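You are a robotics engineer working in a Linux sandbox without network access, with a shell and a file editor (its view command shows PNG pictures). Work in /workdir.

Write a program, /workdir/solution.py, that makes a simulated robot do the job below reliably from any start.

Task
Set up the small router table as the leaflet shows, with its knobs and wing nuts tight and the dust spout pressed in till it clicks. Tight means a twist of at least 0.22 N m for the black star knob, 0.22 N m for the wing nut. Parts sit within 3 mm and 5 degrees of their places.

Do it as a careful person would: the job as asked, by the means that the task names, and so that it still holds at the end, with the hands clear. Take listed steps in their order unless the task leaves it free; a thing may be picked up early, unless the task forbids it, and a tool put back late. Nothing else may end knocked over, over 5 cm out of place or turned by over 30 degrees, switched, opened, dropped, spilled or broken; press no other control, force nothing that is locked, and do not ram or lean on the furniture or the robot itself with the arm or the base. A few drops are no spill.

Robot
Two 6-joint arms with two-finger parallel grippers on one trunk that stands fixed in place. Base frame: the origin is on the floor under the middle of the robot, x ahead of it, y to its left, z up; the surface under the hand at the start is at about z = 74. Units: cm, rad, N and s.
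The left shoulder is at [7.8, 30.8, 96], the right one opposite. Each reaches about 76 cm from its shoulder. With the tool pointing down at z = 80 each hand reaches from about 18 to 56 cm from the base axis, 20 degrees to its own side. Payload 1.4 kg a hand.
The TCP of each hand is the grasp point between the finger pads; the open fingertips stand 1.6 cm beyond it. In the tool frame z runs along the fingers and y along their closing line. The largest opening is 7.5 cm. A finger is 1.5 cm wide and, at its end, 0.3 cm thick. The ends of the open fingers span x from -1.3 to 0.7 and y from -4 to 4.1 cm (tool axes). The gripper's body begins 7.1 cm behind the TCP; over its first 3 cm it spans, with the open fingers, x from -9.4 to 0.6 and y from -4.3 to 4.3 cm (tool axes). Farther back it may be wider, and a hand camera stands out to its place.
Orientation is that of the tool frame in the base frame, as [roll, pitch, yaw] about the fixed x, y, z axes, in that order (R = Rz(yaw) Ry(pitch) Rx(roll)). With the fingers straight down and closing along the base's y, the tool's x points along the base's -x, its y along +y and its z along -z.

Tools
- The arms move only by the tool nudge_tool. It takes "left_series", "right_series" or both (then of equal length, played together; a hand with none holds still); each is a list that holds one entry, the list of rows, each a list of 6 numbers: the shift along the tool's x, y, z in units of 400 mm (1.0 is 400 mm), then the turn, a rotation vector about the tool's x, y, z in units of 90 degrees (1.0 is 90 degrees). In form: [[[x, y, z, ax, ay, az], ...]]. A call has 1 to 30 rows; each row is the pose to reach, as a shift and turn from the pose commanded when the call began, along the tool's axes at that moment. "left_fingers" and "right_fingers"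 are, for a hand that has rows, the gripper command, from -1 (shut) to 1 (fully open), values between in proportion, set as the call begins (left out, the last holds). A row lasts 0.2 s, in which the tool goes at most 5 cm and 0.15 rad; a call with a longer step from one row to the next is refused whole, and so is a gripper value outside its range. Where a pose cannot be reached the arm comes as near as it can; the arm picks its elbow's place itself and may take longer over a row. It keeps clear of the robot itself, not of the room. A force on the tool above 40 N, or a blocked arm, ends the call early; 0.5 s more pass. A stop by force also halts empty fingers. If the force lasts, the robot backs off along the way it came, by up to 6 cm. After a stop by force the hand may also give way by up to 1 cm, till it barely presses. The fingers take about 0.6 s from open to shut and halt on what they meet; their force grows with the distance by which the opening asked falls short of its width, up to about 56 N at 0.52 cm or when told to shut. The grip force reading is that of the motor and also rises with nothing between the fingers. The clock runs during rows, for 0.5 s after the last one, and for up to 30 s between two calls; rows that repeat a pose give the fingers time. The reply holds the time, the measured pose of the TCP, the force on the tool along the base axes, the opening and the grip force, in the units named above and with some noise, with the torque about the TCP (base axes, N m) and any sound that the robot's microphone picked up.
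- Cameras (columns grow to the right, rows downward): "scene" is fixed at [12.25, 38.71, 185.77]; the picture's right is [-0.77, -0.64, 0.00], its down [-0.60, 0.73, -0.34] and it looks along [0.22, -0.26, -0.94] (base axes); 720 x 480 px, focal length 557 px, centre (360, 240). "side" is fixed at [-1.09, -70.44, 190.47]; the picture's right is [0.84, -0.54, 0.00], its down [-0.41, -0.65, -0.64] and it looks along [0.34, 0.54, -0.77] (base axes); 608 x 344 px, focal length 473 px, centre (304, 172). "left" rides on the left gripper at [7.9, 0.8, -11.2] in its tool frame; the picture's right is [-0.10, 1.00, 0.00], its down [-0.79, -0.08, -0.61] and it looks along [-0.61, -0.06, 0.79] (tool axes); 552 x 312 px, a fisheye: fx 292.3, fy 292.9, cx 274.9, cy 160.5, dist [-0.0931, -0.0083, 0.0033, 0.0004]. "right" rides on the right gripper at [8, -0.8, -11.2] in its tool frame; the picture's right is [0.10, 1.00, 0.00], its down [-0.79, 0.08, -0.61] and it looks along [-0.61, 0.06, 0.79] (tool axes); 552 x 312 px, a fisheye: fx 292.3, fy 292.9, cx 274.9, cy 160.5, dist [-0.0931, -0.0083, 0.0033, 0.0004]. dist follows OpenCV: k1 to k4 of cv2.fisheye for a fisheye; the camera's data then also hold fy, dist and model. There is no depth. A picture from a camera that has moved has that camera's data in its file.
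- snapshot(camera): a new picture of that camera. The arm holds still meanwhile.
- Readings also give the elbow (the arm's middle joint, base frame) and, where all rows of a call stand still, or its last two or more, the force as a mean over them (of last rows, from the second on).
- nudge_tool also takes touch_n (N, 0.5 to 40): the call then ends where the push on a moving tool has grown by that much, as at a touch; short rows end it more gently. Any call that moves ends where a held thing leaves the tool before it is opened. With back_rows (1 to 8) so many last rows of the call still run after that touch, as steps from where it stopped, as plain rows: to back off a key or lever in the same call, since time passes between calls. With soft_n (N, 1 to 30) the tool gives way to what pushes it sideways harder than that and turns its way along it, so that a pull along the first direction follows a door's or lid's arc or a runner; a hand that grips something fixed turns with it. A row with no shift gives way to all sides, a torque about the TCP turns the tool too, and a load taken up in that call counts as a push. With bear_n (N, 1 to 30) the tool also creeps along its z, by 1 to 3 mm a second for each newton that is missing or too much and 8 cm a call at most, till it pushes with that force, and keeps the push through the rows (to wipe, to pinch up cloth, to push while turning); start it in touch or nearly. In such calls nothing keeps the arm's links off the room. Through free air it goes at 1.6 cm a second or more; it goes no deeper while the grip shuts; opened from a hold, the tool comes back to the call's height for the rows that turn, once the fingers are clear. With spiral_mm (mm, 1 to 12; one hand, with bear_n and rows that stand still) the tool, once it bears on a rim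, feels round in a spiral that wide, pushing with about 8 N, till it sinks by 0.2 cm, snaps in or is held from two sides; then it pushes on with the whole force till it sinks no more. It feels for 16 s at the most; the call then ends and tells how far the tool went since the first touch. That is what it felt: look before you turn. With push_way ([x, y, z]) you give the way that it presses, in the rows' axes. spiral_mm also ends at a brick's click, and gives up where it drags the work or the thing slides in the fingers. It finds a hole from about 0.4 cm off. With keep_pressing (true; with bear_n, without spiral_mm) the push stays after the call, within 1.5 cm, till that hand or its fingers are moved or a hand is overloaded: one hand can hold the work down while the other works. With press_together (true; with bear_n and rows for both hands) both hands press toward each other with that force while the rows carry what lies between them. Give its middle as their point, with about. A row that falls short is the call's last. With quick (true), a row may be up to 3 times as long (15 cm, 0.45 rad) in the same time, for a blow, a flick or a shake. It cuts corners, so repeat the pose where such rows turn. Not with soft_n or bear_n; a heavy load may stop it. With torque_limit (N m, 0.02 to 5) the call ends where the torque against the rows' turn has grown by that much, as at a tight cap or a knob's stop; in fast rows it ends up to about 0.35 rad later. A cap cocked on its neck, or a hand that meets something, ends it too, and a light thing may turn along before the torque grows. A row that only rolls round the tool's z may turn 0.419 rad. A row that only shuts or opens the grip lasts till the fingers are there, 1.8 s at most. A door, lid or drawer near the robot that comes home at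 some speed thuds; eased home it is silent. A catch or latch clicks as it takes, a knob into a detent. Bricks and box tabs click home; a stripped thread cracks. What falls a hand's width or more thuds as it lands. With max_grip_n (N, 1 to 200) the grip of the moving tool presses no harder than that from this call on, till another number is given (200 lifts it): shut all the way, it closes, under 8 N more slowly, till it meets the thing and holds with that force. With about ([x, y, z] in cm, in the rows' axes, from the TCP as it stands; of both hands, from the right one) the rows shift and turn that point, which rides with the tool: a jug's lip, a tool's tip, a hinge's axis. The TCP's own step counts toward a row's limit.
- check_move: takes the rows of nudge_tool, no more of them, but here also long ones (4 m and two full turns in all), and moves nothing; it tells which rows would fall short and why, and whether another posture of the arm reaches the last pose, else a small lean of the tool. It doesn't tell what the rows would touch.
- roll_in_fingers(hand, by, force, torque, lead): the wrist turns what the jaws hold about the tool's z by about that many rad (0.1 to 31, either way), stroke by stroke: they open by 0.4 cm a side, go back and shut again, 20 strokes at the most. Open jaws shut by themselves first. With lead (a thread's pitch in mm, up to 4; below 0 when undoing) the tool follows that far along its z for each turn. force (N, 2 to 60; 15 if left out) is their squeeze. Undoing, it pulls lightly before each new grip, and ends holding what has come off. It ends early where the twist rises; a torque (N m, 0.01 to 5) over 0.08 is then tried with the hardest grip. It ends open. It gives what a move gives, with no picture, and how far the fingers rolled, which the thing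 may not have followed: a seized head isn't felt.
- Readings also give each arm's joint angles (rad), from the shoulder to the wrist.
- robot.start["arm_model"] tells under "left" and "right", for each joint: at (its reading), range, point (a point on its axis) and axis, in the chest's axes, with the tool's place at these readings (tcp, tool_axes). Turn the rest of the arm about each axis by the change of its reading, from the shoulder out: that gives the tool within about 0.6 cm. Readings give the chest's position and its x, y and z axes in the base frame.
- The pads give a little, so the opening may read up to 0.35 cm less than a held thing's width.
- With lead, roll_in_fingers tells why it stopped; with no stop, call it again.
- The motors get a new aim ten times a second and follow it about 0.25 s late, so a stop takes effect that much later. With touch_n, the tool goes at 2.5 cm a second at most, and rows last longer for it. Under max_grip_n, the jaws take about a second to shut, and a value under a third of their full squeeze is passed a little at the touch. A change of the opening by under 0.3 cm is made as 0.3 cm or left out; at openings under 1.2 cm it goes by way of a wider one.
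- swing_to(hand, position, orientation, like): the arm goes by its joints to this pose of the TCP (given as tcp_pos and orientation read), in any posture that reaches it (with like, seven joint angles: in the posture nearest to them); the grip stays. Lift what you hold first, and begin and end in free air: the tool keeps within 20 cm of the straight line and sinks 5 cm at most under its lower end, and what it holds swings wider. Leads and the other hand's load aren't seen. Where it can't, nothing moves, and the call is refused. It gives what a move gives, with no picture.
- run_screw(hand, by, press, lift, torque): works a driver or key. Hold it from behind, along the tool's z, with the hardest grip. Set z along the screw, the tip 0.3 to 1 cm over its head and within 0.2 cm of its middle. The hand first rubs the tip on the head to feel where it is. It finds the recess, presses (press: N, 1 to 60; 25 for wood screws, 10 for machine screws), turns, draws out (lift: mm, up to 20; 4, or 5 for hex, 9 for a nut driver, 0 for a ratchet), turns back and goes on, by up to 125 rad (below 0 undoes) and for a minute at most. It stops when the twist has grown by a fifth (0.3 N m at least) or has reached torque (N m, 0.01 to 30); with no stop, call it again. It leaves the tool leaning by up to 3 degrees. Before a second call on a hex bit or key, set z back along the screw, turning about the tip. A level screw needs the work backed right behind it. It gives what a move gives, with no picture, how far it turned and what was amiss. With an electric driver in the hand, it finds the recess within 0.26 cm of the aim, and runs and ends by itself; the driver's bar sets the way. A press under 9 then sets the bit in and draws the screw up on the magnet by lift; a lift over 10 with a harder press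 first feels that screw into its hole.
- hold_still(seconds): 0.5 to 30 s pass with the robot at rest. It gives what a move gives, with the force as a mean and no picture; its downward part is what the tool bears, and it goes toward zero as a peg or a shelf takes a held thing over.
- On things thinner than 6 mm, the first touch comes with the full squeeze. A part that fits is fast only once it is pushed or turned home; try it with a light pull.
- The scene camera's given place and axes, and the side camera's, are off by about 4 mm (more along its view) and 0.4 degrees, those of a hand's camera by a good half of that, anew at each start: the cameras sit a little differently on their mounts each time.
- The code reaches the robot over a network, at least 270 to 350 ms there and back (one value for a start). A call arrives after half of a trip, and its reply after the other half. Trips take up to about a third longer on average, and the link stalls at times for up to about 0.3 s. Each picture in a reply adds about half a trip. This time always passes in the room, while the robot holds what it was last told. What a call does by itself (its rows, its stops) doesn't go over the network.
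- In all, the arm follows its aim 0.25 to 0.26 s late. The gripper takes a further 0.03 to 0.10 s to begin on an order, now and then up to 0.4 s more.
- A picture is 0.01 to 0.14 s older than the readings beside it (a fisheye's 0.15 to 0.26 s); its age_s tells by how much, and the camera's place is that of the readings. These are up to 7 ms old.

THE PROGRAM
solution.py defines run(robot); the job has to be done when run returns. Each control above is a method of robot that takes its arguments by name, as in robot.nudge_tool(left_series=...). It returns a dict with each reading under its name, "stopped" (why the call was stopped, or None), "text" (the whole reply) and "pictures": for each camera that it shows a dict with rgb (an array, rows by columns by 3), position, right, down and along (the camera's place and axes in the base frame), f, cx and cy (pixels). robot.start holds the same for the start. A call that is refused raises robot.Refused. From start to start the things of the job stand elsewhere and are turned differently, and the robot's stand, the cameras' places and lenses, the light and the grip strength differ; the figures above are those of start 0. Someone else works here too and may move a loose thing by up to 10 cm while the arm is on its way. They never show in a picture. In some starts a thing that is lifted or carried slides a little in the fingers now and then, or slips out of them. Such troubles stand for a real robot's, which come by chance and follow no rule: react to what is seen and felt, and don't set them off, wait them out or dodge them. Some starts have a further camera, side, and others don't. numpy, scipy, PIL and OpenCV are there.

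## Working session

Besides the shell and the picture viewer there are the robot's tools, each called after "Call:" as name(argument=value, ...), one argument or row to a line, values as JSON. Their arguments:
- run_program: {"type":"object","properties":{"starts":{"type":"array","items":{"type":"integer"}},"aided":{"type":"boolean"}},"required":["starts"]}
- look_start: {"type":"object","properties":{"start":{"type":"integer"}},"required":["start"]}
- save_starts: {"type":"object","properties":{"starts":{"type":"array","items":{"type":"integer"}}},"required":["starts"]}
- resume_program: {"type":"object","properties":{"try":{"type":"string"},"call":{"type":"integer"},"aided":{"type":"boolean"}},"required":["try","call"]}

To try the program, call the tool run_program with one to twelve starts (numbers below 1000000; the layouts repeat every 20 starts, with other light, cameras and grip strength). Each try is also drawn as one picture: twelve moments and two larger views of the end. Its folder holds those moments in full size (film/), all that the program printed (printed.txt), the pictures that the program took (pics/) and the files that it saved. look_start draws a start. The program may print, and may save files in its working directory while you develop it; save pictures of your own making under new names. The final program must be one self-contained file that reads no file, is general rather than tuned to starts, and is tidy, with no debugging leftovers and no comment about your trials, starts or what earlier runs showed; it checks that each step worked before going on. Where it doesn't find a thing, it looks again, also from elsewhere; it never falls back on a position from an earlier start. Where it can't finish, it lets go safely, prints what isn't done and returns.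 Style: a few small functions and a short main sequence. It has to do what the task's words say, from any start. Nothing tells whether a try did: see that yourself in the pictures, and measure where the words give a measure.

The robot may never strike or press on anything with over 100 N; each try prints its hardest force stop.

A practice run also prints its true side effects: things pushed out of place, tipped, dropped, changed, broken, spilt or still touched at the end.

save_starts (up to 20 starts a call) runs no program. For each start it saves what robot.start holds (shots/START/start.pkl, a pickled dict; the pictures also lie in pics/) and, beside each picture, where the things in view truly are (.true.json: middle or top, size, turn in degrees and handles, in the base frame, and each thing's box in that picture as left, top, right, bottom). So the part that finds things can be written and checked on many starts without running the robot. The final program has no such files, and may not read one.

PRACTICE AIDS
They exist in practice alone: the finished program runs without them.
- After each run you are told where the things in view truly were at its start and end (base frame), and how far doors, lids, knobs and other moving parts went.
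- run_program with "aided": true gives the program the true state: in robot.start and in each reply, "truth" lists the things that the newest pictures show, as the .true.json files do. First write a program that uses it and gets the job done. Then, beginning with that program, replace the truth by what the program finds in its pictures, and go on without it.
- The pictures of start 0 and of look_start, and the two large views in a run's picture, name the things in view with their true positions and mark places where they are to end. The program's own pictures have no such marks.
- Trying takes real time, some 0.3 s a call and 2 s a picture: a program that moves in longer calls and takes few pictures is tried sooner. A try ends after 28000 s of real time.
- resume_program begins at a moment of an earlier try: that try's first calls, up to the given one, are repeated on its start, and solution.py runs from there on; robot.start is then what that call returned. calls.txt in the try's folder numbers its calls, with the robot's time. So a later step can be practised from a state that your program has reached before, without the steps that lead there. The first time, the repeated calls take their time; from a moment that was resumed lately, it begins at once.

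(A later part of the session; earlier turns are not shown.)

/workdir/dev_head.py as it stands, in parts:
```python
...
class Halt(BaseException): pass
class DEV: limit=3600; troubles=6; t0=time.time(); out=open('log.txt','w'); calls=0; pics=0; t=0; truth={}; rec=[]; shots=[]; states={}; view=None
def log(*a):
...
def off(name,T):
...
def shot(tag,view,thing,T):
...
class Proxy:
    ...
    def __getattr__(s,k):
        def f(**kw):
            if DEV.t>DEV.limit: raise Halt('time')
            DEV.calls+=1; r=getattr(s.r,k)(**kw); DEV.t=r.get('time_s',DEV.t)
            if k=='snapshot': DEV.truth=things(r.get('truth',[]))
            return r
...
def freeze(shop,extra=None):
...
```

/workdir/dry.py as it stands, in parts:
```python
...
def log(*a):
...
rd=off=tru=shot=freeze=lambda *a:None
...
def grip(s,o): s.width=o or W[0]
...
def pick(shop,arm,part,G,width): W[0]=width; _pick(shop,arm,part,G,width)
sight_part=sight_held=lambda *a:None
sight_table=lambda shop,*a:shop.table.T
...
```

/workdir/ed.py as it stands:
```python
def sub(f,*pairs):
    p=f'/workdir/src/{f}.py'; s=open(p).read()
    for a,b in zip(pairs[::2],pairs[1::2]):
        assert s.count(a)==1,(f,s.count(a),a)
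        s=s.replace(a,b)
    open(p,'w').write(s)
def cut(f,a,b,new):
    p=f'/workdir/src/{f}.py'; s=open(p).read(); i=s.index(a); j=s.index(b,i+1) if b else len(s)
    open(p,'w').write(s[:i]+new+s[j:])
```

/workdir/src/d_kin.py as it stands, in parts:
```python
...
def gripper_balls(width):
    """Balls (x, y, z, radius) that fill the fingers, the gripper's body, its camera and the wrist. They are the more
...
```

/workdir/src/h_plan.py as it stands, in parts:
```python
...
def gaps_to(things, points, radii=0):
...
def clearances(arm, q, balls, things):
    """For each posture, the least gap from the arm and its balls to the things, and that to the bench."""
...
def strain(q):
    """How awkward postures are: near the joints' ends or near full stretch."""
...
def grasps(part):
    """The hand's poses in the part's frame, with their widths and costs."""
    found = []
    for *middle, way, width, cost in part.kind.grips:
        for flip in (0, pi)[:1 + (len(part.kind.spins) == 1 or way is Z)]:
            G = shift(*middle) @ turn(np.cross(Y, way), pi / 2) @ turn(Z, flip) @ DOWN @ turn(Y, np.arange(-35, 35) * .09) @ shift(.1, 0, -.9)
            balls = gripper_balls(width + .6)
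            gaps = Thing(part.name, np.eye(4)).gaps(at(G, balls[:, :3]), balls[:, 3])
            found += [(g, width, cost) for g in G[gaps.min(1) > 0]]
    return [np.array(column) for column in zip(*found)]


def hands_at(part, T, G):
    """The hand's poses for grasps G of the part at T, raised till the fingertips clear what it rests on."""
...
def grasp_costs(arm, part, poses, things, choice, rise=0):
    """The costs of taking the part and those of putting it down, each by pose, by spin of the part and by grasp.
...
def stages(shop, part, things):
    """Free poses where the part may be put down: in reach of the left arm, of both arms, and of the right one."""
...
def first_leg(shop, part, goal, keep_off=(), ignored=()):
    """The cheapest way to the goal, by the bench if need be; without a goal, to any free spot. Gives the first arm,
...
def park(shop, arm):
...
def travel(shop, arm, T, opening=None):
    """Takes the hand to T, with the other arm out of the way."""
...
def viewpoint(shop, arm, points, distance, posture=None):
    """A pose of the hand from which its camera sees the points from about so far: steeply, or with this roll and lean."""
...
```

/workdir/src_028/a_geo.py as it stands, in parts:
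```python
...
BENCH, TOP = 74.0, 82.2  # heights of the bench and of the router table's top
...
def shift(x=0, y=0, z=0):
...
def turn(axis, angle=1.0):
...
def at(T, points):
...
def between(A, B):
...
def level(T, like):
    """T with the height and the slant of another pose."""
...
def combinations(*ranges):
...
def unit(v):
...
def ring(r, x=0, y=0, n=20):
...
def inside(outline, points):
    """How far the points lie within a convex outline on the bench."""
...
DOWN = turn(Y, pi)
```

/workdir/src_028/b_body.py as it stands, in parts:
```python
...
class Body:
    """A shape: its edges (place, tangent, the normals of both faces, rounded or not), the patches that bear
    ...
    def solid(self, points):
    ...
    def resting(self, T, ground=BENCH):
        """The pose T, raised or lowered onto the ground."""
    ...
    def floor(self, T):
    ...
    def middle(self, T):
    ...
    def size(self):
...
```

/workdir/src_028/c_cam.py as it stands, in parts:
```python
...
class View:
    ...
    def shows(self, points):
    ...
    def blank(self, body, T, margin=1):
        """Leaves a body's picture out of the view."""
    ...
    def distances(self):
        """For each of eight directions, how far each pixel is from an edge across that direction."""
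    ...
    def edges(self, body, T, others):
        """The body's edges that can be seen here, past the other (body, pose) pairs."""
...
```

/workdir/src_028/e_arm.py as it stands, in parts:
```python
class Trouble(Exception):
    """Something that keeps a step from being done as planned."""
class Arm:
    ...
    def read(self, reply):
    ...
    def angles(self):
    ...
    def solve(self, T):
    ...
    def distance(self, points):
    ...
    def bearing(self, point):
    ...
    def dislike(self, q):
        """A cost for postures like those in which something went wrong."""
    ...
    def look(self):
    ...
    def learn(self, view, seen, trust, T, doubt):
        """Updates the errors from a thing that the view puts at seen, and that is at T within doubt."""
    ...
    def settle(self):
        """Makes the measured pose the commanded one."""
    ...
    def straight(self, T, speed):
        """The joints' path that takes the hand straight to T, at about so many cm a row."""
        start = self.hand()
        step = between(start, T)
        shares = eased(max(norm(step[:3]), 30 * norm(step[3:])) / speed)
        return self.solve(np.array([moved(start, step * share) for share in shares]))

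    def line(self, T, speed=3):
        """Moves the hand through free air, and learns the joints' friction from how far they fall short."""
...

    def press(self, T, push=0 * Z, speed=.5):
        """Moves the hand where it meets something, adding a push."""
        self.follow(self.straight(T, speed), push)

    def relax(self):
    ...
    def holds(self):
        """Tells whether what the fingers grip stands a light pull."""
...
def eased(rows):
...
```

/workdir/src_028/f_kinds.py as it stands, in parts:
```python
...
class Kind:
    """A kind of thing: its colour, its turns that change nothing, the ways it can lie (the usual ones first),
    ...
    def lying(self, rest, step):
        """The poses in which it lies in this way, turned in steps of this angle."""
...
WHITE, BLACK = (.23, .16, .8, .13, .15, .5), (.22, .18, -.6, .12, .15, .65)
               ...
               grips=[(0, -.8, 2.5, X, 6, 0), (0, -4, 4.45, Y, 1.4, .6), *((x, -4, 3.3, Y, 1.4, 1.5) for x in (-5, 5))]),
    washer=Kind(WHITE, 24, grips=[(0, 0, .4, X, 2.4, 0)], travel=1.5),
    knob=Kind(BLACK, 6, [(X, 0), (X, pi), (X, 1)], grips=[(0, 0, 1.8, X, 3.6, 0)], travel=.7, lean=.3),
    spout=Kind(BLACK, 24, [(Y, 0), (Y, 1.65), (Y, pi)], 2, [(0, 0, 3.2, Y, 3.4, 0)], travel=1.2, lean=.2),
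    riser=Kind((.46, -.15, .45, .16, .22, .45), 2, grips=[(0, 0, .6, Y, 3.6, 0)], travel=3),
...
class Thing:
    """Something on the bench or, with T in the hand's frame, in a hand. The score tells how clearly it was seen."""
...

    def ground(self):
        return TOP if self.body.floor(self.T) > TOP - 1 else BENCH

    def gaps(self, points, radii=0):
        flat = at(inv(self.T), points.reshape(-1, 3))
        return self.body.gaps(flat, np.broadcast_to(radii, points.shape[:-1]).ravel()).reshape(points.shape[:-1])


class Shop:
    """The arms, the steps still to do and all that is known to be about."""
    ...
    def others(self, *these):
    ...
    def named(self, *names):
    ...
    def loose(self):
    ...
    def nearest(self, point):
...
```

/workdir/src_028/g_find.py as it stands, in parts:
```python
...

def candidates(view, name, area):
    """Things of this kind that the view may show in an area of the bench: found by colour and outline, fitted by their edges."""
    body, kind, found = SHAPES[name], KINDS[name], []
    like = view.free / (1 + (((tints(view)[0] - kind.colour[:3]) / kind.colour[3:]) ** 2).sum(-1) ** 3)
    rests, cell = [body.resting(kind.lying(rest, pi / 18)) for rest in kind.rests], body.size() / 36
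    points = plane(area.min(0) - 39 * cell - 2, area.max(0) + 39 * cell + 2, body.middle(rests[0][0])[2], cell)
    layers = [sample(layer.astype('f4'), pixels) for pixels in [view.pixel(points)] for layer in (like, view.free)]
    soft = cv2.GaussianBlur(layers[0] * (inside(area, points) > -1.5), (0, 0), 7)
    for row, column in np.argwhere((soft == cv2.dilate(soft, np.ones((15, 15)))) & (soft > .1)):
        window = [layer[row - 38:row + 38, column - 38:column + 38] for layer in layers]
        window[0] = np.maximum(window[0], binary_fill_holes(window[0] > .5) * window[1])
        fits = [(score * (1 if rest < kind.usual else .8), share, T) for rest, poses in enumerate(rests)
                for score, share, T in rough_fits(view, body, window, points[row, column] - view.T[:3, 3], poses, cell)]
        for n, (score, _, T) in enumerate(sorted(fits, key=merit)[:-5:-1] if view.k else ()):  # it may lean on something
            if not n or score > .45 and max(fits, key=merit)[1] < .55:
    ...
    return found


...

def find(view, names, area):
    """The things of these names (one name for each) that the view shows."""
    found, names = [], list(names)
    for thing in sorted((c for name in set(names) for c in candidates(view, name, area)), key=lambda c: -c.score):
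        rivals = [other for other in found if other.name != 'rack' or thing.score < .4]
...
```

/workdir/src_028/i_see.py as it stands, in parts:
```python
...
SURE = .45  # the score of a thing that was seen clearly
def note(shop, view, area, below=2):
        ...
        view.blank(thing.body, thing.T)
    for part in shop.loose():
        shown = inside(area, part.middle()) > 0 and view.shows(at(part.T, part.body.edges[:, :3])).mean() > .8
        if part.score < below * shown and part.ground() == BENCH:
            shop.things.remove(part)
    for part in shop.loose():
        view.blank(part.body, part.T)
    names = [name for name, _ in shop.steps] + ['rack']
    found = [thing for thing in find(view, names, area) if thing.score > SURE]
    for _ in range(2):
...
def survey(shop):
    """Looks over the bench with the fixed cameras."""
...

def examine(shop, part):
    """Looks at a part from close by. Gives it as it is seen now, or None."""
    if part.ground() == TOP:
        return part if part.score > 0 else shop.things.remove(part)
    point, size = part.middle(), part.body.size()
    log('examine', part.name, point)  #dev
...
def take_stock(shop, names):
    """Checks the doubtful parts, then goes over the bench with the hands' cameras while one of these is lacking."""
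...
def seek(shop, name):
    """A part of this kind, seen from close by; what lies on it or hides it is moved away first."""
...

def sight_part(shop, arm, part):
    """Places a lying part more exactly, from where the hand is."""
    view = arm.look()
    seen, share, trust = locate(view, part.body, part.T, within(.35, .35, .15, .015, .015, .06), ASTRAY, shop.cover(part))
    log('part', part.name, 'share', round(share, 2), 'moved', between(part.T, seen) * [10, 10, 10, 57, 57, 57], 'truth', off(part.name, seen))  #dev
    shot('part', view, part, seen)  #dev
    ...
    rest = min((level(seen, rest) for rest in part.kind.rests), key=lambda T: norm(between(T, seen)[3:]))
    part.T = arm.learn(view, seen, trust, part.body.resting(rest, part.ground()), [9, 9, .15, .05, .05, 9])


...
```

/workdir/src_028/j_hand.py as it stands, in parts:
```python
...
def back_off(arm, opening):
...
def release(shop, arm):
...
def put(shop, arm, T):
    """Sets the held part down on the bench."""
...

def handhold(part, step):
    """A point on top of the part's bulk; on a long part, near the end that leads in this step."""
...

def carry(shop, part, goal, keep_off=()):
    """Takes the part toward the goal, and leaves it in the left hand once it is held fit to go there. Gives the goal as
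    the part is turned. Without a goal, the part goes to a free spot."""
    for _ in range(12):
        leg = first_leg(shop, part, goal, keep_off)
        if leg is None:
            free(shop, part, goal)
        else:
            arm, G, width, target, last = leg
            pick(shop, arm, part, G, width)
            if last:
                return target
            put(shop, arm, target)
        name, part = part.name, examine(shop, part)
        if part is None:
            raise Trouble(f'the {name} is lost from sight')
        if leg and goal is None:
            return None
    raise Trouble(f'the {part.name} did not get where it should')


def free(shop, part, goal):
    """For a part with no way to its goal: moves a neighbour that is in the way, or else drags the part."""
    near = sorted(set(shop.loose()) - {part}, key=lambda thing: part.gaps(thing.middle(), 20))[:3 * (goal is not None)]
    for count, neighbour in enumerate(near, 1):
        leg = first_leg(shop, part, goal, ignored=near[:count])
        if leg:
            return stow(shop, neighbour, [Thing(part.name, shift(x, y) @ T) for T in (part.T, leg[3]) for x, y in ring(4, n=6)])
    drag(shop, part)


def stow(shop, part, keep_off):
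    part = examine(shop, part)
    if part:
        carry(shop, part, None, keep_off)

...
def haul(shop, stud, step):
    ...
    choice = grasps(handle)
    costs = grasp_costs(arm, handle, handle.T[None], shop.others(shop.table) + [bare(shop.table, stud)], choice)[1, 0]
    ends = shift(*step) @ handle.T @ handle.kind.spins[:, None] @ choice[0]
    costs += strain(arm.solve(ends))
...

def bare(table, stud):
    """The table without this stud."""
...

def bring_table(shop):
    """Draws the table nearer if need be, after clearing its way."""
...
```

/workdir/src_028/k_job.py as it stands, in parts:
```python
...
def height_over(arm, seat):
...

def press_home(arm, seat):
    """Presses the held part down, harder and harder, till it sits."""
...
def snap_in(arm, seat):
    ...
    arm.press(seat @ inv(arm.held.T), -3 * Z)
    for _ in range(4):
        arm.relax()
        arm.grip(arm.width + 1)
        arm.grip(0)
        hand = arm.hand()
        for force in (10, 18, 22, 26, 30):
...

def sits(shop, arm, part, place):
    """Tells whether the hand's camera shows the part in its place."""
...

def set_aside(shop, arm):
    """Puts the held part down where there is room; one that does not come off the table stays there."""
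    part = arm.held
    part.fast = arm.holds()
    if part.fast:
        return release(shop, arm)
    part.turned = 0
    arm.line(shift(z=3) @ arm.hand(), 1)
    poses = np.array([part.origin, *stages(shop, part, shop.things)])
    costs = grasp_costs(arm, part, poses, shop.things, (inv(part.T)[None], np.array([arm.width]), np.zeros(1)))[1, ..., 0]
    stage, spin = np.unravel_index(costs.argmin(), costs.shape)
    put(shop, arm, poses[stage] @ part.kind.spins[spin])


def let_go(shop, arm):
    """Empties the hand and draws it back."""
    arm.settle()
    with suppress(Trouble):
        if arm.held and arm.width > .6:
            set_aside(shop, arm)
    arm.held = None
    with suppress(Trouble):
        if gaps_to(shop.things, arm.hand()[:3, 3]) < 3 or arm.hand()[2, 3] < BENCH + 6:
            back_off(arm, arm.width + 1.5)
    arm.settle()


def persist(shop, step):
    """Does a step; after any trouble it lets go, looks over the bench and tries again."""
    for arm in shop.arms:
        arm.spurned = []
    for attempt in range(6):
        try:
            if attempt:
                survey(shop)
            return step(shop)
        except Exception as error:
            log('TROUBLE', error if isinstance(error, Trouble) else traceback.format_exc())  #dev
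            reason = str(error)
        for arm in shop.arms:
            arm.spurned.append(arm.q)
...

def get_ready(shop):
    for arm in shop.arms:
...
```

```bash
cd /workdir && cat > /tmp/e.py <<'EOF'
from ed import *
sub('e_arm','''        shares = eased(max(norm(step[:3]), 30 * norm(step[3:])) / speed)
''','''        shares = eased(max(norm(step[:3]), 30 * norm(step[3:]), 25 * abs(self.solve(T) - self.angles()).max()) / speed)
''','''    def press(self, T, push=0 * Z, speed=.5):''','''    def arrive(self, T, tolerance):
        """Sees to it that the hand is at T."""
        for _ in range(3):
            if norm(between(T, self.hand())[:3]) < tolerance:
                return
            self.line(T, 2)
        raise Trouble(f'the {self.name} hand does not get where it should')

    def press(self, T, push=0 * Z, speed=.5):''')
sub('f_kinds',"washer=Kind(WHITE, 24,","washer=Kind((.23, .16, .68, .13, .15, .65), 24,",
 "[(0, 0, 3.2, Y, 3.4, 0)], travel=1.2","[(0, 0, 3.2, Y, 3.4, 0), (0, 0, 2.6, Z, 5.2, 1)], travel=1.2")
sub('h_plan','''        for flip in (0, pi)[:1 + (len(part.kind.spins) == 1 or way is Z)]:
            G = shift(*middle) @ turn(np.cross(Y, way), pi / 2) @ turn(Z, flip) @ DOWN @ turn(Y, np.arange(-35, 35) * .09) @ shift(.1, 0, -.9)
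''','''        pitches = np.arange(-35, 35)[:70 // len(part.kind.spins) + 1 if way is Z else None] * .09
        for flip in (0, pi)[:1 + (len(part.kind.spins) == 1 or way is Z)]:
            G = shift(*middle) @ turn(np.cross(Y, way), pi / 2) @ turn(Z, flip) @ DOWN @ turn(Y, pitches) @ shift(.1, 0, -.9)
''')
# finding: hints and the table's top
sub('g_find','''def candidates(view, name, area):
    """Things of this kind that the view may show in an area of the bench: found by colour and outline, fitted by their edges."""
''','''def candidates(view, name, area, ground, hints):
    """Things of this kind that the view may show in an area: found by colour and outline, fitted by their edges."""
''','''    rests, cell = [body.resting(kind.lying(rest, pi / 18)) for rest in kind.rests], body.size() / 36
''','''    if ground == TOP and name == 'washer':  # white on white shows only by its edges
        like = view.free * (view.distances.min(0) < 2)
    hints = [hint.T[None] for hint in hints if hint.name == name]
    rests, cell = hints + [body.resting(kind.lying(rest, pi / 18), ground) for rest in kind.rests], body.size() / 36
''','''body.middle(rests[0][0])[2], cell)''','''body.middle(rests[len(hints)][0])[2], cell)''',
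'''(1 if rest < kind.usual else .8)''','''(1 if rest < len(hints) + kind.usual else .8)''',
'''def find(view, names, area):
    """The things of these names (one name for each) that the view shows."""''','''def find(view, names, area, ground=BENCH, hints=()):
    """The things of these names (one name for each) that the view shows. Hints are things as they lay before."""''',
'''candidates(view, name, area)), key''','''candidates(view, name, area, ground, hints)), key''')
sub('i_see','''    for part in shop.loose():
        shown = inside(area, part.middle()) > 0 and view.shows(at(part.T, part.body.edges[:, :3])).mean() > .8
        if part.score < below * shown and part.ground() == BENCH:
            shop.things.remove(part)
    for part in shop.loose():
''','''    former = [part for part in shop.loose() if part.ground() == BENCH and part.score < below * (
        inside(area, part.middle()) > 0 and view.shows(at(part.T, part.body.edges[:, :3])).mean() > .8)]
    shop.things = shop.others(*former)
    for part in shop.loose():
''','''find(view, names, area) if thing.score > SURE]''','''find(view, names, area, hints=former if view.k else ()) if thing.score > SURE]''',
'''        return part if part.score > 0 else shop.things.remove(part)
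''','''        return part if part.score > 0 else shop.things.remove(part) or search_top(shop, part.name)
''','''def examine(shop, part):''','''def search_top(shop, name):
    """Looks for a part that has fallen on the router table's top. Gives it, or None."""
    arm, table = shop.arms[0], shop.table
    for x in (-8, 8):
        travel(shop, arm, viewpoint(shop, arm, at(table.T, np.c_[ring(9, x), np.zeros(20)]), 22), 7.5)
        view = arm.look()
        sight_table(shop, arm, view)
        view.blank(table.without(lambda corners: corners[:, 2].min() < -8).body, table.T)
        shot('top', view, shop.things[0], None)  #dev
        for part in find(view, [name], at(table.T, table.body.corners[0])[:, :2], TOP):
            log('   on top', part.name, part.middle(), round(part.score, 2), np.array(part.dev), off(part.name, part.T))  #dev
            if part.score > SURE:
                shop.things.append(part)
                return part


def examine(shop, part):''',
'''    for _ in range(4):
        if not shop.named(name):
            survey(shop)
            take_stock(shop, [name])
''','''    for n in range(4):
        if not shop.named(name):
            survey(shop)
        if not shop.named(name) and n == 1 and not search_top(shop, name):
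            take_stock(shop, [name])
''','''    part.T = arm.learn(view, seen, trust, part.body.resting(rest, part.ground()), [9, 9, .15, .05, .05, 9])
''','''    seen = arm.learn(view, seen, trust, part.body.resting(rest, part.ground()), [9, 9, .15, .05, .05, 9])
    rest = level(seen, rest)
    part.T = shift(*part.body.middle(seen) - part.body.middle(rest)) @ rest if norm(between(rest, seen)[3:]) < .12 else seen
''')
sub('f_kinds','''    def gaps(self, points, radii=0):
        flat =''','''    def without(self, unwanted):
        """The thing without those of its solids whose corners are unwanted."""
        rest = Thing(self.name, self.T)
        rest.body = Body(1)
        for corners in self.body.corners:
            if not unwanted(corners):
                rest.body.solid(corners)
        return rest

    def gaps(self, points, radii=0):
        flat =''')
cut('j_hand','def bare(table, stud):','def bring_table','')
sub('j_hand','''    costs = grasp_costs(arm, handle, handle.T[None], shop.others(shop.table) + [bare(shop.table, stud)], choice)[1, 0]
''','''    bare = shop.table.without(lambda corners: norm(corners.mean(0)[:2] - stud[:2]) < .1)
    costs = grasp_costs(arm, handle, handle.T[None], shop.others(shop.table) + [bare], choice)[1, 0]
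''','''    sight_part(shop, arm, part)
    arm.line(hands_at(part, part.T, G) @ shift(z=-2.2))
    sight_part(shop, arm, part)
    arm.line(hands_at(part, part.T, G), 1)
''','''    for back in (4, 2.2):
        arm.arrive(hands_at(part, part.T, G) @ shift(z=-back), 1)
        sight_part(shop, arm, part)
    arm.press(shift(z=-.1) @ hands_at(part, part.T, G), speed=1)
    arm.arrive(hands_at(part, part.T, G), .4)
''')
cut('j_hand','def handhold(part, step):','def carry','''def rolled(part, steps):
    """So much of these steps as goes across a lying round part: it rolls, and only half as far."""
    across = np.cross(part.T[:3, 2], Z) * (len(part.kind.spins) > 6)
    return (steps @ across)[..., None] * across


def handhold(part, step):
    """A point on top of the part's bulk; on a long part, near the end that leads in this step."""
    bulk, rolls = max(part.body.corners, key=lambda corners: ConvexHull(corners).volume), rolled(part, step)
    ahead = np.arange(17)[:, None, None] * unit(step - rolls)
    columns = at(part.T, bulk.mean(0)) - rolls / 4 + ahead + np.arange(5, -1, -.05)[:, None] * Z
    hits = part.gaps(columns) < 0
    column = max(hits.any(1).argmin() - 3, 0)
    return columns[column, hits[column].argmax()]


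def best_drag(shop, arm, part):
    """A step along the bench that makes the part easier to take, and the hand's pose for it, from its fingertips."""
    things, outline = shop.others(part), at(part.T, part.body.edges[::5, :3])
    steps = at(turn(Z, np.arange(16) * pi / 8), np.outer([1.5, 2.6, 5, 7], X))
    room = np.minimum(gaps_to(things, outline + steps[:, :, None]), inside(shop.bench, outline + steps[:, :, None])).min(2)
    steps = steps[(np.minimum.accumulate(room, 1) > min(.5, gaps_to(things, outline).min())) & (norm(rolled(part, steps), axis=2) < 2.7)]
    gains = steps - rolled(part, steps) / 2
    costs = grasp_costs(arm, part, shift(*gains.T) @ part.T, things, grasps(part))[0].min((1, 2)).clip(0, 5)
    costs += .3 * (arm.distance(part.middle() + gains) - 46).clip(0) + .05 * norm(steps, axis=1)
    rolls, leans, sides = combinations(np.arange(-6, 7) * .3, np.arange(-1, 15) * .09, np.arange(-3, 4) * .25)
    tools = turn(Z, arm.bearing(part.middle()) + sides) @ turn(Y, -leans) @ DOWN @ turn(Z, rolls)
    tools = tools @ shift(.55 * np.tanh(5 * tools[:, 2, 0]), 0, -1.5)  # the tips' lower corner bears
    for step in steps[costs.argsort()[:20]]:
        q = arm.solve(shift(*(handhold(part, step) + np.array([0 * step, step, 2 * Z])).T)[:, None] @ tools)
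        gap, bench = clearances(arm, q, gripper_balls(0), things)
        cost = (strain(q) + np.where((gap < .2) | (bench < .1), np.inf, (1 - gap).clip(0))).sum(0)
        cost += leans ** 2 + sides ** 2 + .1 * rolls ** 2 + arm.dislike(q[0])
        if np.isfinite(cost.min()):
            log('drag', part.name, arm.name, step, 'cost', cost.min().round(1), 'roll lean side', np.array([rolls, leans, sides])[:, cost.argmin()], q[0, cost.argmin()])  #dev
            return step, tools[cost.argmin()]
    raise Trouble(f'the {part.name} is out of reach')


def drag(shop, part):
    """Draws a part along the bench, with the fingertips pressed on it."""
    arm = shop.nearest(part.middle())
    step, tool = best_drag(shop, arm, part)
    travel(shop, arm, shift(*(handhold(part, step) + Z)) @ tool @ shift(z=-4), .01)
    for back in (4, 1.5):
        arm.arrive(shift(*(handhold(part, step) + Z)) @ tool @ shift(z=-back), 1)
        sight_part(shop, arm, part, .3 if back == 4 else 0)
    start, before = shift(*handhold(part, step)) @ tool, part.middle()
    arm.line(shift(z=.6) @ start, 1)
    arm.press(start, -3 * Z)
    posture = arm.q
    log('pressed', between(start, arm.hand()) * [10, 10, 10, 1e3, 1e3, 1e3], rd(arm))  #dev
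    arm.press(shift(*step) @ start, -3 * Z, .8)
    arm.line(shift(*(step + 2 * Z)) @ start, 1)
    part.T = shift(*step - rolled(part, step) / 2) @ part.T
    part = examine(shop, part)
    log('dragged', step, part and part.middle() - before)  #dev
    if part and (part.middle() - before) @ step < .25 * step @ step:
        arm.spurned.append(posture)
    return part


''')
sub('j_hand','''    for back in (4, 1.5):
        arm.arrive(shift(*(handhold(part, step) + Z)) @ tool @ shift(z=-back), 1)
        sight_part(shop, arm, part, .3 if back == 4 else 0)
''','''    arm.arrive(shift(*(handhold(part, step) + Z)) @ tool @ shift(z=-4), 1)
    sight_part(shop, arm, part)
''')
cut('j_hand','def carry','def stow','''def carry(shop, part, goal, keep_off=()):
    """Takes the part toward the goal, and leaves it in the left hand once it is held fit to go there. Gives the goal as
    the part is turned. Without a goal, the part goes to a free spot."""
    name = part.name
    for _ in range(15):
        leg = first_leg(shop, part, goal, keep_off)
        if leg is None:
            part = free(shop, part, goal)
        else:
            arm, G, width, target, last = leg
            pick(shop, arm, part, G, width)
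            if last:
                return target
            put(shop, arm, target)
            part = examine(shop, part)
        if part is None:
            raise Trouble(f'the {name} is lost from sight')
        if leg and goal is None:
            return None
    raise Trouble(f'the {name} did not get where it should')


def free(shop, part, goal):
    """For a part with no way to its goal: moves a neighbour that is in the way, or else drags the part. Gives the part as
    it is seen then."""
    near = sorted(set(shop.loose()) - {part}, key=lambda thing: part.gaps(thing.middle(), 20))[:3 * (goal is not None)]
    for count, neighbour in enumerate(near, 1):
        leg = first_leg(shop, part, goal, ignored=near[:count])
        if leg:
            stow(shop, neighbour, [Thing(part.name, shift(x, y) @ T) for T in (part.T, leg[3]) for x, y in ring(4, n=6)])
            return examine(shop, part)
    return drag(shop, part)


''')
cut('k_job','def press_home','def sits','''def regrip(arm):
    """Lets the held part straighten in its seat."""
    arm.relax()
    arm.grip(arm.width + 1)
    arm.grip(0)


def press_home(arm, seat):
    """Presses the held part down, harder and harder, till it sits."""
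    for n, force in enumerate((0, 4, 8, 2, 6, 12)):
        if n == 3:
            regrip(arm)
        arm.press(shift(z=-.05) @ seat @ inv(arm.held.T), -force * Z)
        log('press', force, between(seat, arm.hand() @ arm.held.T) * [10, 10, 10, 1e3, 1e3, 1e3], rd(arm))  #dev
        if height_over(arm, seat) < .15:
            break
    arm.relax()


def snap_in(arm, seat):
    """Presses the held spout down till it clicks."""
    arm.press(seat @ inv(arm.held.T), -3 * Z)
    for _ in range(4):
        regrip(arm)
        hand = arm.hand()
        for force in (10, 18, 22, 26, 30):
            if not arm.held.clicked:
                arm.press(hand, -force * Z)
                log('press', force, between(hand, arm.hand()) * [10, 10, 10, 1e3, 1e3, 1e3], rd(arm), arm.reply.get('heard'))  #dev
        arm.press(hand)
        if arm.held.clicked:
            return
    raise Trouble('the spout does not click')


''')
cut('k_job','def set_aside','def get_ready','''def set_aside(shop, arm):
    """Puts the held part down where there is room; one that does not come off the table stays there."""
    part = arm.held
    part.fast = arm.holds()
    if part.fast:
        return release(shop, arm)
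    part.turned = 0
    arm.line(shift(z=3) @ arm.hand(), 1)
    poses = np.array([part.origin, *stages(shop, part, shop.things)])
    costs = grasp_costs(arm, part, poses, shop.things, (inv(part.T)[None], np.array([arm.width]), np.zeros(1)))[1, ..., 0]
    stage, spin = np.unravel_index(costs.argmin(), costs.shape)
    T = poses[stage] @ part.kind.spins[spin]
    arm.spurned.append(arm.solve(T @ inv(part.T)))
    put(shop, arm, T)


def lower(shop, arm):
    """Sets the held part down on whatever is under it."""
    points = at(arm.hand() @ arm.held.T, arm.held.body.edges[::5, :3]) - np.arange(0, 40, .2)[:, None, None] * Z
    meets = (np.minimum(gaps_to(shop.things, points), points[..., 2] - BENCH) < 0).any(1)
    arm.press(shift(z=-.2 * meets.argmax()) @ arm.hand(), speed=1)
    release(shop, arm)


def let_go(shop, arm):
    """Empties the hand and draws it back."""
    for way in [set_aside] * 4 + [lower] * 2:
        arm.settle()
        arm.held = arm.held if arm.width > .6 else None
        with suppress(Trouble):
            if arm.held:
                way(shop, arm)
    with suppress(Trouble):
        if not arm.held and (gaps_to(shop.things, arm.hand()[:3, 3]) < 3 or arm.hand()[2, 3] < BENCH + 6):
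            back_off(arm, arm.width + 1.5)
    arm.settle()


def persist(shop, step):
    """Does a step; after any trouble it lets go, looks over the bench and tries again."""
    for arm in shop.arms:
        arm.spurned = []
    for attempt in range(9):
        try:
            if attempt:
                survey(shop)
            return step(shop)
        except Exception as error:
            log('TROUBLE', error if isinstance(error, Trouble) else traceback.format_exc())  #dev
            reason = str(error)
        for arm in shop.arms:
            arm.spurned.append(arm.q)
            let_go(shop, arm)
    raise Trouble(reason)


''')
EOF
PYTHONPATH=. python3 /tmp/e.py && grep -n "def let_go" -A16 src/k_job.py | head -5; python3 - <<'EOF'
import re
s=open('/workdir/dev_head.py').read()
s=s.replace("            if DEV.t>DEV.limit: raise Halt('time')","            if DEV.t>DEV.limit or time.time()-DEV.t0>DEV.real: raise Halt('time')").replace("class DEV: limit=3600;","class DEV: limit=3600; real=4300;")
open('/workdir/dev_head.py','w').write(s)
EOF
sed -n 14,18p dry.py | cut -c1-600
```

```text
202:def let_go(shop, arm):
203-    """Empties the hand and draws it back."""
204-    for way in [set_aside] * 4 + [lower] * 2:
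205-        arm.settle()
206-        arm.held = arm.held if arm.width > .6 else None
def grip(s,o): s.width=o or W[0]
Arm.grip=grip; W=[0]
_pick=pick
def pick(shop,arm,part,G,width): W[0]=width; _pick(shop,arm,part,G,width)
sight_part=sight_held=lambda *a:None
```

```bash
cd /workdir && grep -n "ground()" src/*.py *.py | cut -c1-150; cat > /tmp/e.py <<'EOF'
from ed import *
sub('f_kinds','''    def ground(self):
        return TOP if self.body.floor(self.T) > TOP - 1 else BENCH
''','''    def on_top(self):
        return self.middle()[2] > TOP - 1
''')
sub('i_see','if part.ground() == BENCH and part.score','if not part.on_top() and part.score','    if part.ground() == TOP:','    if part.on_top():',
'part.body.resting(rest, part.ground()), [9, 9, .15, .05, .05, 9])','part.body.resting(rest), [9, 9, 99 if part.on_top() else .15, .05, .05, 9])')
sub('k_job','''    for way in [set_aside] * 4 + [lower] * 2:
        arm.settle()
        arm.held = arm.held if arm.width > .6 else None
        with suppress(Trouble):
            if arm.held:
                way(shop, arm)
    with suppress(Trouble):
''','''    for way in [set_aside] * 4 + [lower] * 2:
        with suppress(Trouble):
            if arm.held:
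                arm.grip(0)
                arm.held = arm.held if arm.width > .6 else None
            if arm.held:
                way(shop, arm)
    with suppress(Trouble):
''','''            back_off(arm, arm.width + 1.5)
    arm.settle()
''','''            back_off(arm, arm.width + 1.5)
''')
EOF
PYTHONPATH=. python3 /tmp/e.py; sed -n 19,20p dry.py | cut -c1-600
```

```text
src/i_see.py:13:    former = [part for part in shop.loose() if part.ground() == BENCH and part.score < below * (
src/i_see.py:124:    if part.ground() == TOP:
src/i_see.py:178:    seen = arm.learn(view, seen, trust, part.body.resting(rest, part.ground()), [9, 9, .15, .05, .05, 9])
solution.py:965:        if part.score < below * shown and part.ground() == BENCH:
solution.py:1059:    if part.ground() == TOP:
solution.py:1112:    part.T = arm.learn(view, seen, trust, part.body.resting(rest, part.ground()), [9, 9, .15, .05, .05, 9])
sight_table=lambda shop,*a:shop.table.T
def examine(shop,part):
```

```bash
cd /workdir && cat > /tmp/e.py <<'EOF'
from ed import *
sub('k_job','''    for way in [set_aside] * 4''','''    arm.settle()
    for way in [set_aside] * 4''')
EOF
PYTHONPATH=. python3 /tmp/e.py
cat > e6.py <<'EOF'
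HARD={2:'washer washer/knob',5:'spout nut/washer',6:'spout featherboard nut/riser',8:'featherboard washer/nut',10:'featherboard spout/washer',11:'spout washer/block',12:'nut/washer',13:'nut/spout',14:'guard spout nut/knob',16:'nut/guard',17:'block featherboard/nut',19:'washer guard/featherboard',
 1:'spout/washer',4:'spout/nut',9:'spout/block',3:'featherboard/washer',15:'/guard',18:'/knob',0:'/spout',7:'/nut'}
CENTRES={0:(46.2,12.2),1:(40.1,22.8),2:(35.3,16.8),3:(48.6,16.2),4:(51.5,16.6),5:(46.9,14.6),6:(50.3,14.7),7:(49.9,24.1),8:(46.4,17.2),9:(45.7,23.7),10:(49.6,27.5),11:(44.8,32.2),12:(42.3,28.5),13:(55,26.7),14:(48.9,28.2),15:(44.7,17.5),16:(45.5,22.3),17:(54.5,14.5),18:(39,23.4),19:(49.7,26)}
DEV.limit=1000; DEV.real=1500
def work(robot):
    c=DEV.truth['table'][0]['centre'][:2]; st=min(CENTRES,key=lambda k:norm(np.subtract(CENTRES[k],c)))
    shop=Shop(robot); persist(shop,get_ready); hard,drop=HARD[st].split('/')
    cost=lambda p:(min(grasp_costs(a,p,p.T[None],shop.others(p),grasps(p))[0].min() for a in shop.arms),shop.nearest(p.middle()).distance(p.middle()))
    for name in hard.split():
        def fetch(shop):
            freeze(shop,name)
            part=examine(shop,max(shop.named(name) or [seek(shop,name)],key=cost))
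            if not part: raise Trouble('lost')
            carry(shop,part,None)
        persist(shop,fetch); log('DONE',name)
    def let_fall(shop):
        freeze(shop,'drop'); part=seek(shop,drop); arm,G,width,_,_=first_leg(shop,part,None); pick(shop,arm,part,G,width)
        p=shop.table.T[:3,3]+unit((arm.foot[:3,3]-shop.table.T[:3,3])*[1,1,0])*4
        Ts=part.body.resting(shift(*p)@part.kind.lying(part.kind.rests[0],.2),TOP+4) if len(part.kind.spins)<6 else part.body.resting(shift(*p)@turn(Z,np.arange(30)*.21)@shift(*-part.origin[:3,3])@part.origin,TOP+4)
        H=Ts@inv(part.T); travel(shop,arm,H[(strain(arm.solve(H))+1-H[:,2,2]**2).argmin()]); arm.held=None; arm.grip(7.5); log('DROPPED',drop)
    persist(shop,let_fall); freeze(shop,'top')
    part=search_top(shop,drop); log('FOUND',part and part.middle())
    if part: carry(shop,part,None); log('DONE top',drop)
    for arm in shop.arms: park(shop,arm)
    robot.snapshot(camera='scene')
EOF
python3 build.py e6.py; (timeout 400 python3 dry.py 11 > /tmp/d11.txt 2>&1 &  timeout 400 python3 dry.py 13 > /tmp/d13.txt 2>&1; wait); cat /tmp/d11.txt /tmp/d13.txt
```

```text
(no output)
```

```bash
cd /workdir && (V=1 timeout 100 python3 -u dry.py 13 2>&1 | head -60 | cut -c1-200); uptime
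```

```text
   plan fence NONE [63.8 60.4 76.4] take [3.3 inf] goal 0.8662687635329491 8
   haul [-3.5  -7.68  1.4 ] [-9.85 -1.74  0.  ] cost 31.5 far [0. 3. 0. 3. 0. 0. 0. 0. 0. 0. 0. 0.] yaw 9.0 edge -1.8 ['knob']
   plan knob [38.3 21.9] 38 cost 1.6 left first 0.1 to [40.5 59. ] 0.1 lean 5.0 5.0
   plan fence NONE [63.8 60.4 76.4] take [3.3 inf] goal 0.8662687635329491 8
   haul [-3.5  -7.68  1.4 ] [-9.85 -1.74  0.  ] cost 26.5 far [0. 3. 0. 3. 0. 0. 0. 0. 0. 0. 0. 0.] yaw 9.0 edge -1.8 []
   plan fence [63.8 60.4] 10 cost 7.9 left first 3.3 to [45.44 30.1 ] 0.4 lean 46.0 46.0
   plan fence [63.8 60.4] 10 cost 7.9 left first 3.3 to [45.44 30.1 ] 0.4 lean 46.0 46.0
   plan fence [45.44 30.1 ] 10 cost 2.7 left first 0.6 to goal 0.6 lean 10.0 10.0
   haul [-3.5  -7.68  1.4 ] [-0.69  3.94  0.  ] cost 10.8 far [0. 0. 0. 0. 0. 0. 0. 0. 0. 0. 0.] yaw -5.0 edge -2.1 []
   plan washer [48.1 -4.4] 16 cost 3.7 left first 0.0 to goal 2.2 lean 21.0 21.0
   plan washer [ 47.2 -19.4] 16 cost 4.8 right first 0.0 to [40.5 -3.5] 0.0 lean 10.0 10.0
   plan washer [40.5 -3.5] 16 cost 3.3 left first 0.0 to goal 1.8 lean 10.0 10.0
   plan knob [40.5 59. ] 43 cost 1.5 left first 0.0 to goal 0.0 lean 10.0 10.0
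   plan knob [53.1  3.9] 44 cost 1.9 left first 0.0 to goal 0.4 lean 21.0 21.0
   plan spout [38.5 50.3] 127 cost 6.6 left first 0.4 to [45.39 63.01] 0.3 lean 17.0 9.0
   plan spout [43. 64.] 127 cost 4.4 left first 0.7 to [50.5  6.5] 0.7 lean 38.0 57.0
   plan spout [50.5  6.5] 127 cost 1.5 left first 0.0 to goal 0.0 lean 10.0 10.0
   plan riser [49.4 71.3] 25 cost 6.2 left first 1.2 to [40.5 66.5] 0.3 lean 41.0 41.0
   plan riser [40.5 66.5] 25 cost 3.3 left first 0.0 to goal 1.8 lean 10.0 10.0
   plan featherboard [47.  55.1] 100 cost 12.6 left first 9.5 to goal 1.5 lean 5.0 5.0
   plan nut NONE [ 57.91 -10.21  74.7 ] take [ inf 1.71] goal 0.05454442558991504 329
   plan nut NONE [ 57.91 -10.21  74.7 ] take [ inf 1.71] goal 0.05454442558991504 329
   plan nut NONE [ 57.91 -10.21  74.7 ] take [ inf 1.71] goal 0.05454442558991504 338
   plan nut NONE [ 57.91 -10.21  74.7 ] take [3.09 1.71] goal 0.05454442558991504 338
   drag nut right [-6.47 -2.68  0.  ] cost 0.2 roll lean side [-1.2   0.27  0.  ] [ 0.43  1.17  0.87  0.82  0.01 -1.13]
   plan nut NONE [ 51.44 -12.89  74.7 ] take [3.64 0.  ] goal 0.05454442558991504 329
   plan nut NONE [ 51.44 -12.89  74.7 ] take [3.64 0.  ] goal 0.05454442558991504 329
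   plan nut NONE [ 51.44 -12.89  74.7 ] take [0.64 0.  ] goal 0.05454442558991504 338
 02:37:56 up  9:45,  0 users,  load average: 1.88, 2.25, 1.45
```

```bash
cd /workdir && grep -h "plan nut\|plan spout" runs/028_*/log.txt | cut -c1-170 | grep -v goal | head -40; diff src_028/d_kin.py src/d_kin.py
```

```text
[427 1266] plan spout [62.42 51.12] 231 cost 5.7 left first 1.2 to [48.5 46. ] 1.5 lean 43.0 52.0
[531 1491] plan nut [ 30.3  -14.84] 337 cost 5.8 left first 0.0 to [39.27 42.73] 0.0 lean 13.0 13.0
[552 1555] plan nut [38.28 43.4 ] 337 cost 4.3 left first 0.7 to [48.5 38.5] 0.5 lean 38.0 52.0
[673 1885] plan nut [ 37.29 -19.54] 338 cost 4.7 right first 1.0 to [33.5 -4. ] 0.5 lean 38.0 52.0
[694 1972] plan nut [ 37.49 -19.46] 338 cost 6.7 right first 0.0 to [ 43.92 -32.5 ] 0.0 lean 8.0 8.0
[711 2016] plan nut [ 43.68 -31.64] 338 cost 5.2 right first 0.7 to [ 31. -14.] 0.5 lean 39.0 52.0
[345 1031] plan spout [70.26 56.23] 213 cost 7.0 left first 3.5 to [37.  -8.5] 0.5 lean 52.0 52.0
[500 1439] plan nut [ 52.23 -19.13] 338 cost 5.5 right first 1.4 to [42. -1.] 1.0 lean 44.0 46.0
[629 1818] plan nut [ 64.1  -12.33] 338 cost 9.5 right first 2.0 to [37.42 -9.5 ] 1.7 lean 36.0 36.0
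[645 1860] plan nut [36.46 -8.55] 338 cost 4.4 right first 0.7 to [37.  -3.5] 0.5 lean 38.0 52.0
[419 1123] plan spout [38.32 50.2 ] 140 cost 5.9 left first 0.0 to [42.01 66.39] 0.0 lean 9.0 9.0
[436 1169] plan spout [43.22 64.04] 140 cost 4.4 left first 0.6 to [43. 44.] 0.8 lean 32.0 62.0
[576 1496] plan nut [ 54.7  -16.93] 295 cost 5.8 right first 0.0 to [41.5  -3.92] 0.0 lean 13.0 13.0
[592 1533] plan nut [40.6  -3.54] 291 cost 4.3 right first 0.7 to [40.5 -3.5] 0.5 lean 38.0 52.0
[763 2075] plan nut [ 58.07 -10.69] 292 cost 11.0 right first 3.4 to [41.5  -3.92] 1.8 lean 41.0 41.0
[918 2689] plan nut [ 58.23 -10.18] 335 cost 7.1 left first 3.3 to [40.5 -6. ] 0.8 lean 49.0 41.0
[954 2825] plan nut [ 55.01 -12.23] 335 cost 6.0 right first 0.2 to [41.5  -5.58] 0.0 lean 26.0 2.0
[970 2859] plan nut [40.44 -6.  ] 330 cost 4.3 left first 0.7 to [40.5 -6. ] 0.5 lean 38.0 52.0
[453 1415] plan spout [62.35 56.54] 210 cost 5.5 left first 1.9 to [38. -6.] 0.7 lean 38.0 57.0
[593 1736] plan nut [ 25.15 -18.37] 333 cost 5.8 right first 0.0 to [ 40.92 -27.  ] 0.0 lean 8.0 8.0
[609 1774] plan nut [ 40.37 -26.21] 333 cost 4.3 right first 0.7 to [ 35.5 -11. ] 0.5 lean 39.0 52.0
[732 2113] plan nut [ 51.5  -29.32] 333 cost 5.5 right first 1.4 to [ 35.5 -11. ] 1.0 lean 43.0 46.0
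[422 1200] plan spout [40.97 51.16] 224 cost 5.9 left first 0.0 to [41.39 -4.51] 0.0 lean 9.0 9.0
[443 1265] plan spout [38.22 -5.03] 224 cost 4.4 left first 0.7 to [39. 47.] 0.7 lean 38.0 57.0
[68 225] plan nut [30.32  8.49] 318 cost 2.4 left first 0.9 to [40.92 45.5 ] 0.0 lean 13.0 13.0
[386 1161] plan spout [65.85 59.36] 240 cost 8.7 left first 2.8 to [40.39 -0.01] 0.1 lean 40.0 28.0
[486 1462] plan spout [71.4  44.75] 240 cost 7.1 left first 1.2 to [42.83 41.67] 0.1 lean 30.0 3.0
[503 1512] plan spout [40.9  43.61] 240 cost 4.4 left first 0.7 to [41.  38.5] 0.7 lean 38.0 57.0
[639 1832] plan nut [36.98 -6.74] 330 cost 4.3 right first 0.7 to [38.5 -9. ] 0.5 lean 38.0 52.0
[320 900] plan spout [63.11 61.04] 231 cost 5.4 left first 1.2 to [38. 51.] 1.2 lean 43.0 52.0
[436 1156] plan nut [35.95 -3.73] 338 cost 5.8 left first 0.0 to [38.42 47.5 ] 0.0 lean 8.0 8.0
[456 1213] plan nut [37.82 48.36] 338 cost 4.3 left first 0.7 to [38.  -1.5] 0.5 lean 39.0 52.0
[580 1574] plan nut [ 44.45 -13.42] 338 cost 5.0 left first 1.5 to [38.  -1.5] 0.4 lean 44.0 46.0
[615 1746] plan nut [ 44.61 -13.33] 338 cost 5.5 right first 1.4 to [43.  -1.5] 1.0 lean 44.0 46.0
8a9,10
> FINGER = [(1.6, -.55, .3), (0, -1.9, .55), (-2.9, -5.6, 1.5), (-4.3, -9.4, 2.3), (-7.1, -9.4, 2.3)]  # z, back edge, thickness
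> TIPS = np.array([[-.5, 0, 1.5], [.6, 0, 1.5]])  # the corners of the fingers' ends
37d38
<     sections = [(1.6, -1.2, .3), (-1, -2.3, .7), (-5, -6, 2.3), (-7.1, -9.4, 2.3)]  # z, back edge, thickness
40,41c41,42
<         for pair in zip(sections, sections[1:]):
<             body.solid([(x, side * (width / 2 + y), z) for z, back, thick in pair for x in (back, .75) for y in (0, thick)])
---
>         for pair in zip(FINGER, FINGER[1:]):
>             body.solid([(x, side * (width / 2 + y), z) for z, back, thick in pair for x in (back - .1, .75) for y in (0, thick)])
46,50c47,52
<     """Balls (x, y, z, radius) that fill the fingers, the gripper's body, its camera and the wrist."""
<     rows = [(1.45, -1.2, .15), (.6, -1.6, .22), (-.7, -2.2, .35), (-2.2, -3.5, .6), (-4, -5.4, .95), (-6, -8.6, 1.15)]
<     fingers = [(x, side * (width / 2 + r), z, r) for z, back, r in rows for x in np.linspace(back + r, .7 - r, 3) for side in (-1, 1)]
<     body = [(x, y, -9, 2.2) for x in (-7.8, -4.4, -1) for y in (-2.7, 0, 2.7)]
<     return np.array(fingers + body + [(-4.4, 0, -13, 4.2), (-4.4, 0, -19, 4.2), (3.5, 0, -14, 2), (8, 0, -11.5, 1.7)])
---
>     """Balls (x, y, z, radius) that fill the fingers, the gripper's body, its camera and the wrist. They are the more
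>     generous the farther they are from the fingertips."""
>     rows = [(1.35, -.6, .15), (.6, -1.4, .22), (-.5, -2.6, .35), (-1.8, -4.3, .6), (-3.2, -6.6, .95), (-5.3, -9.7, 1.3)]
>     fingers = [(x, side * (width / 2 + r), z, r) for z, back, r in rows for x in np.linspace(back + r, .7 - r, 4) for side in (-1, 1)]
>     body = [(x, y, -9, 2.3) for x in (-7.8, -4.4, -1) for y in (-2.6, 0, 2.6)]
>     return np.array(fingers + body + [(-4.4, 0, -13, 4.2), (-4.4, 0, -19, 4.2), (3.5, 0, -14, 2), *((8.5, y, -11.4, 2.1) for y in (-1.6, 1.6))])
```

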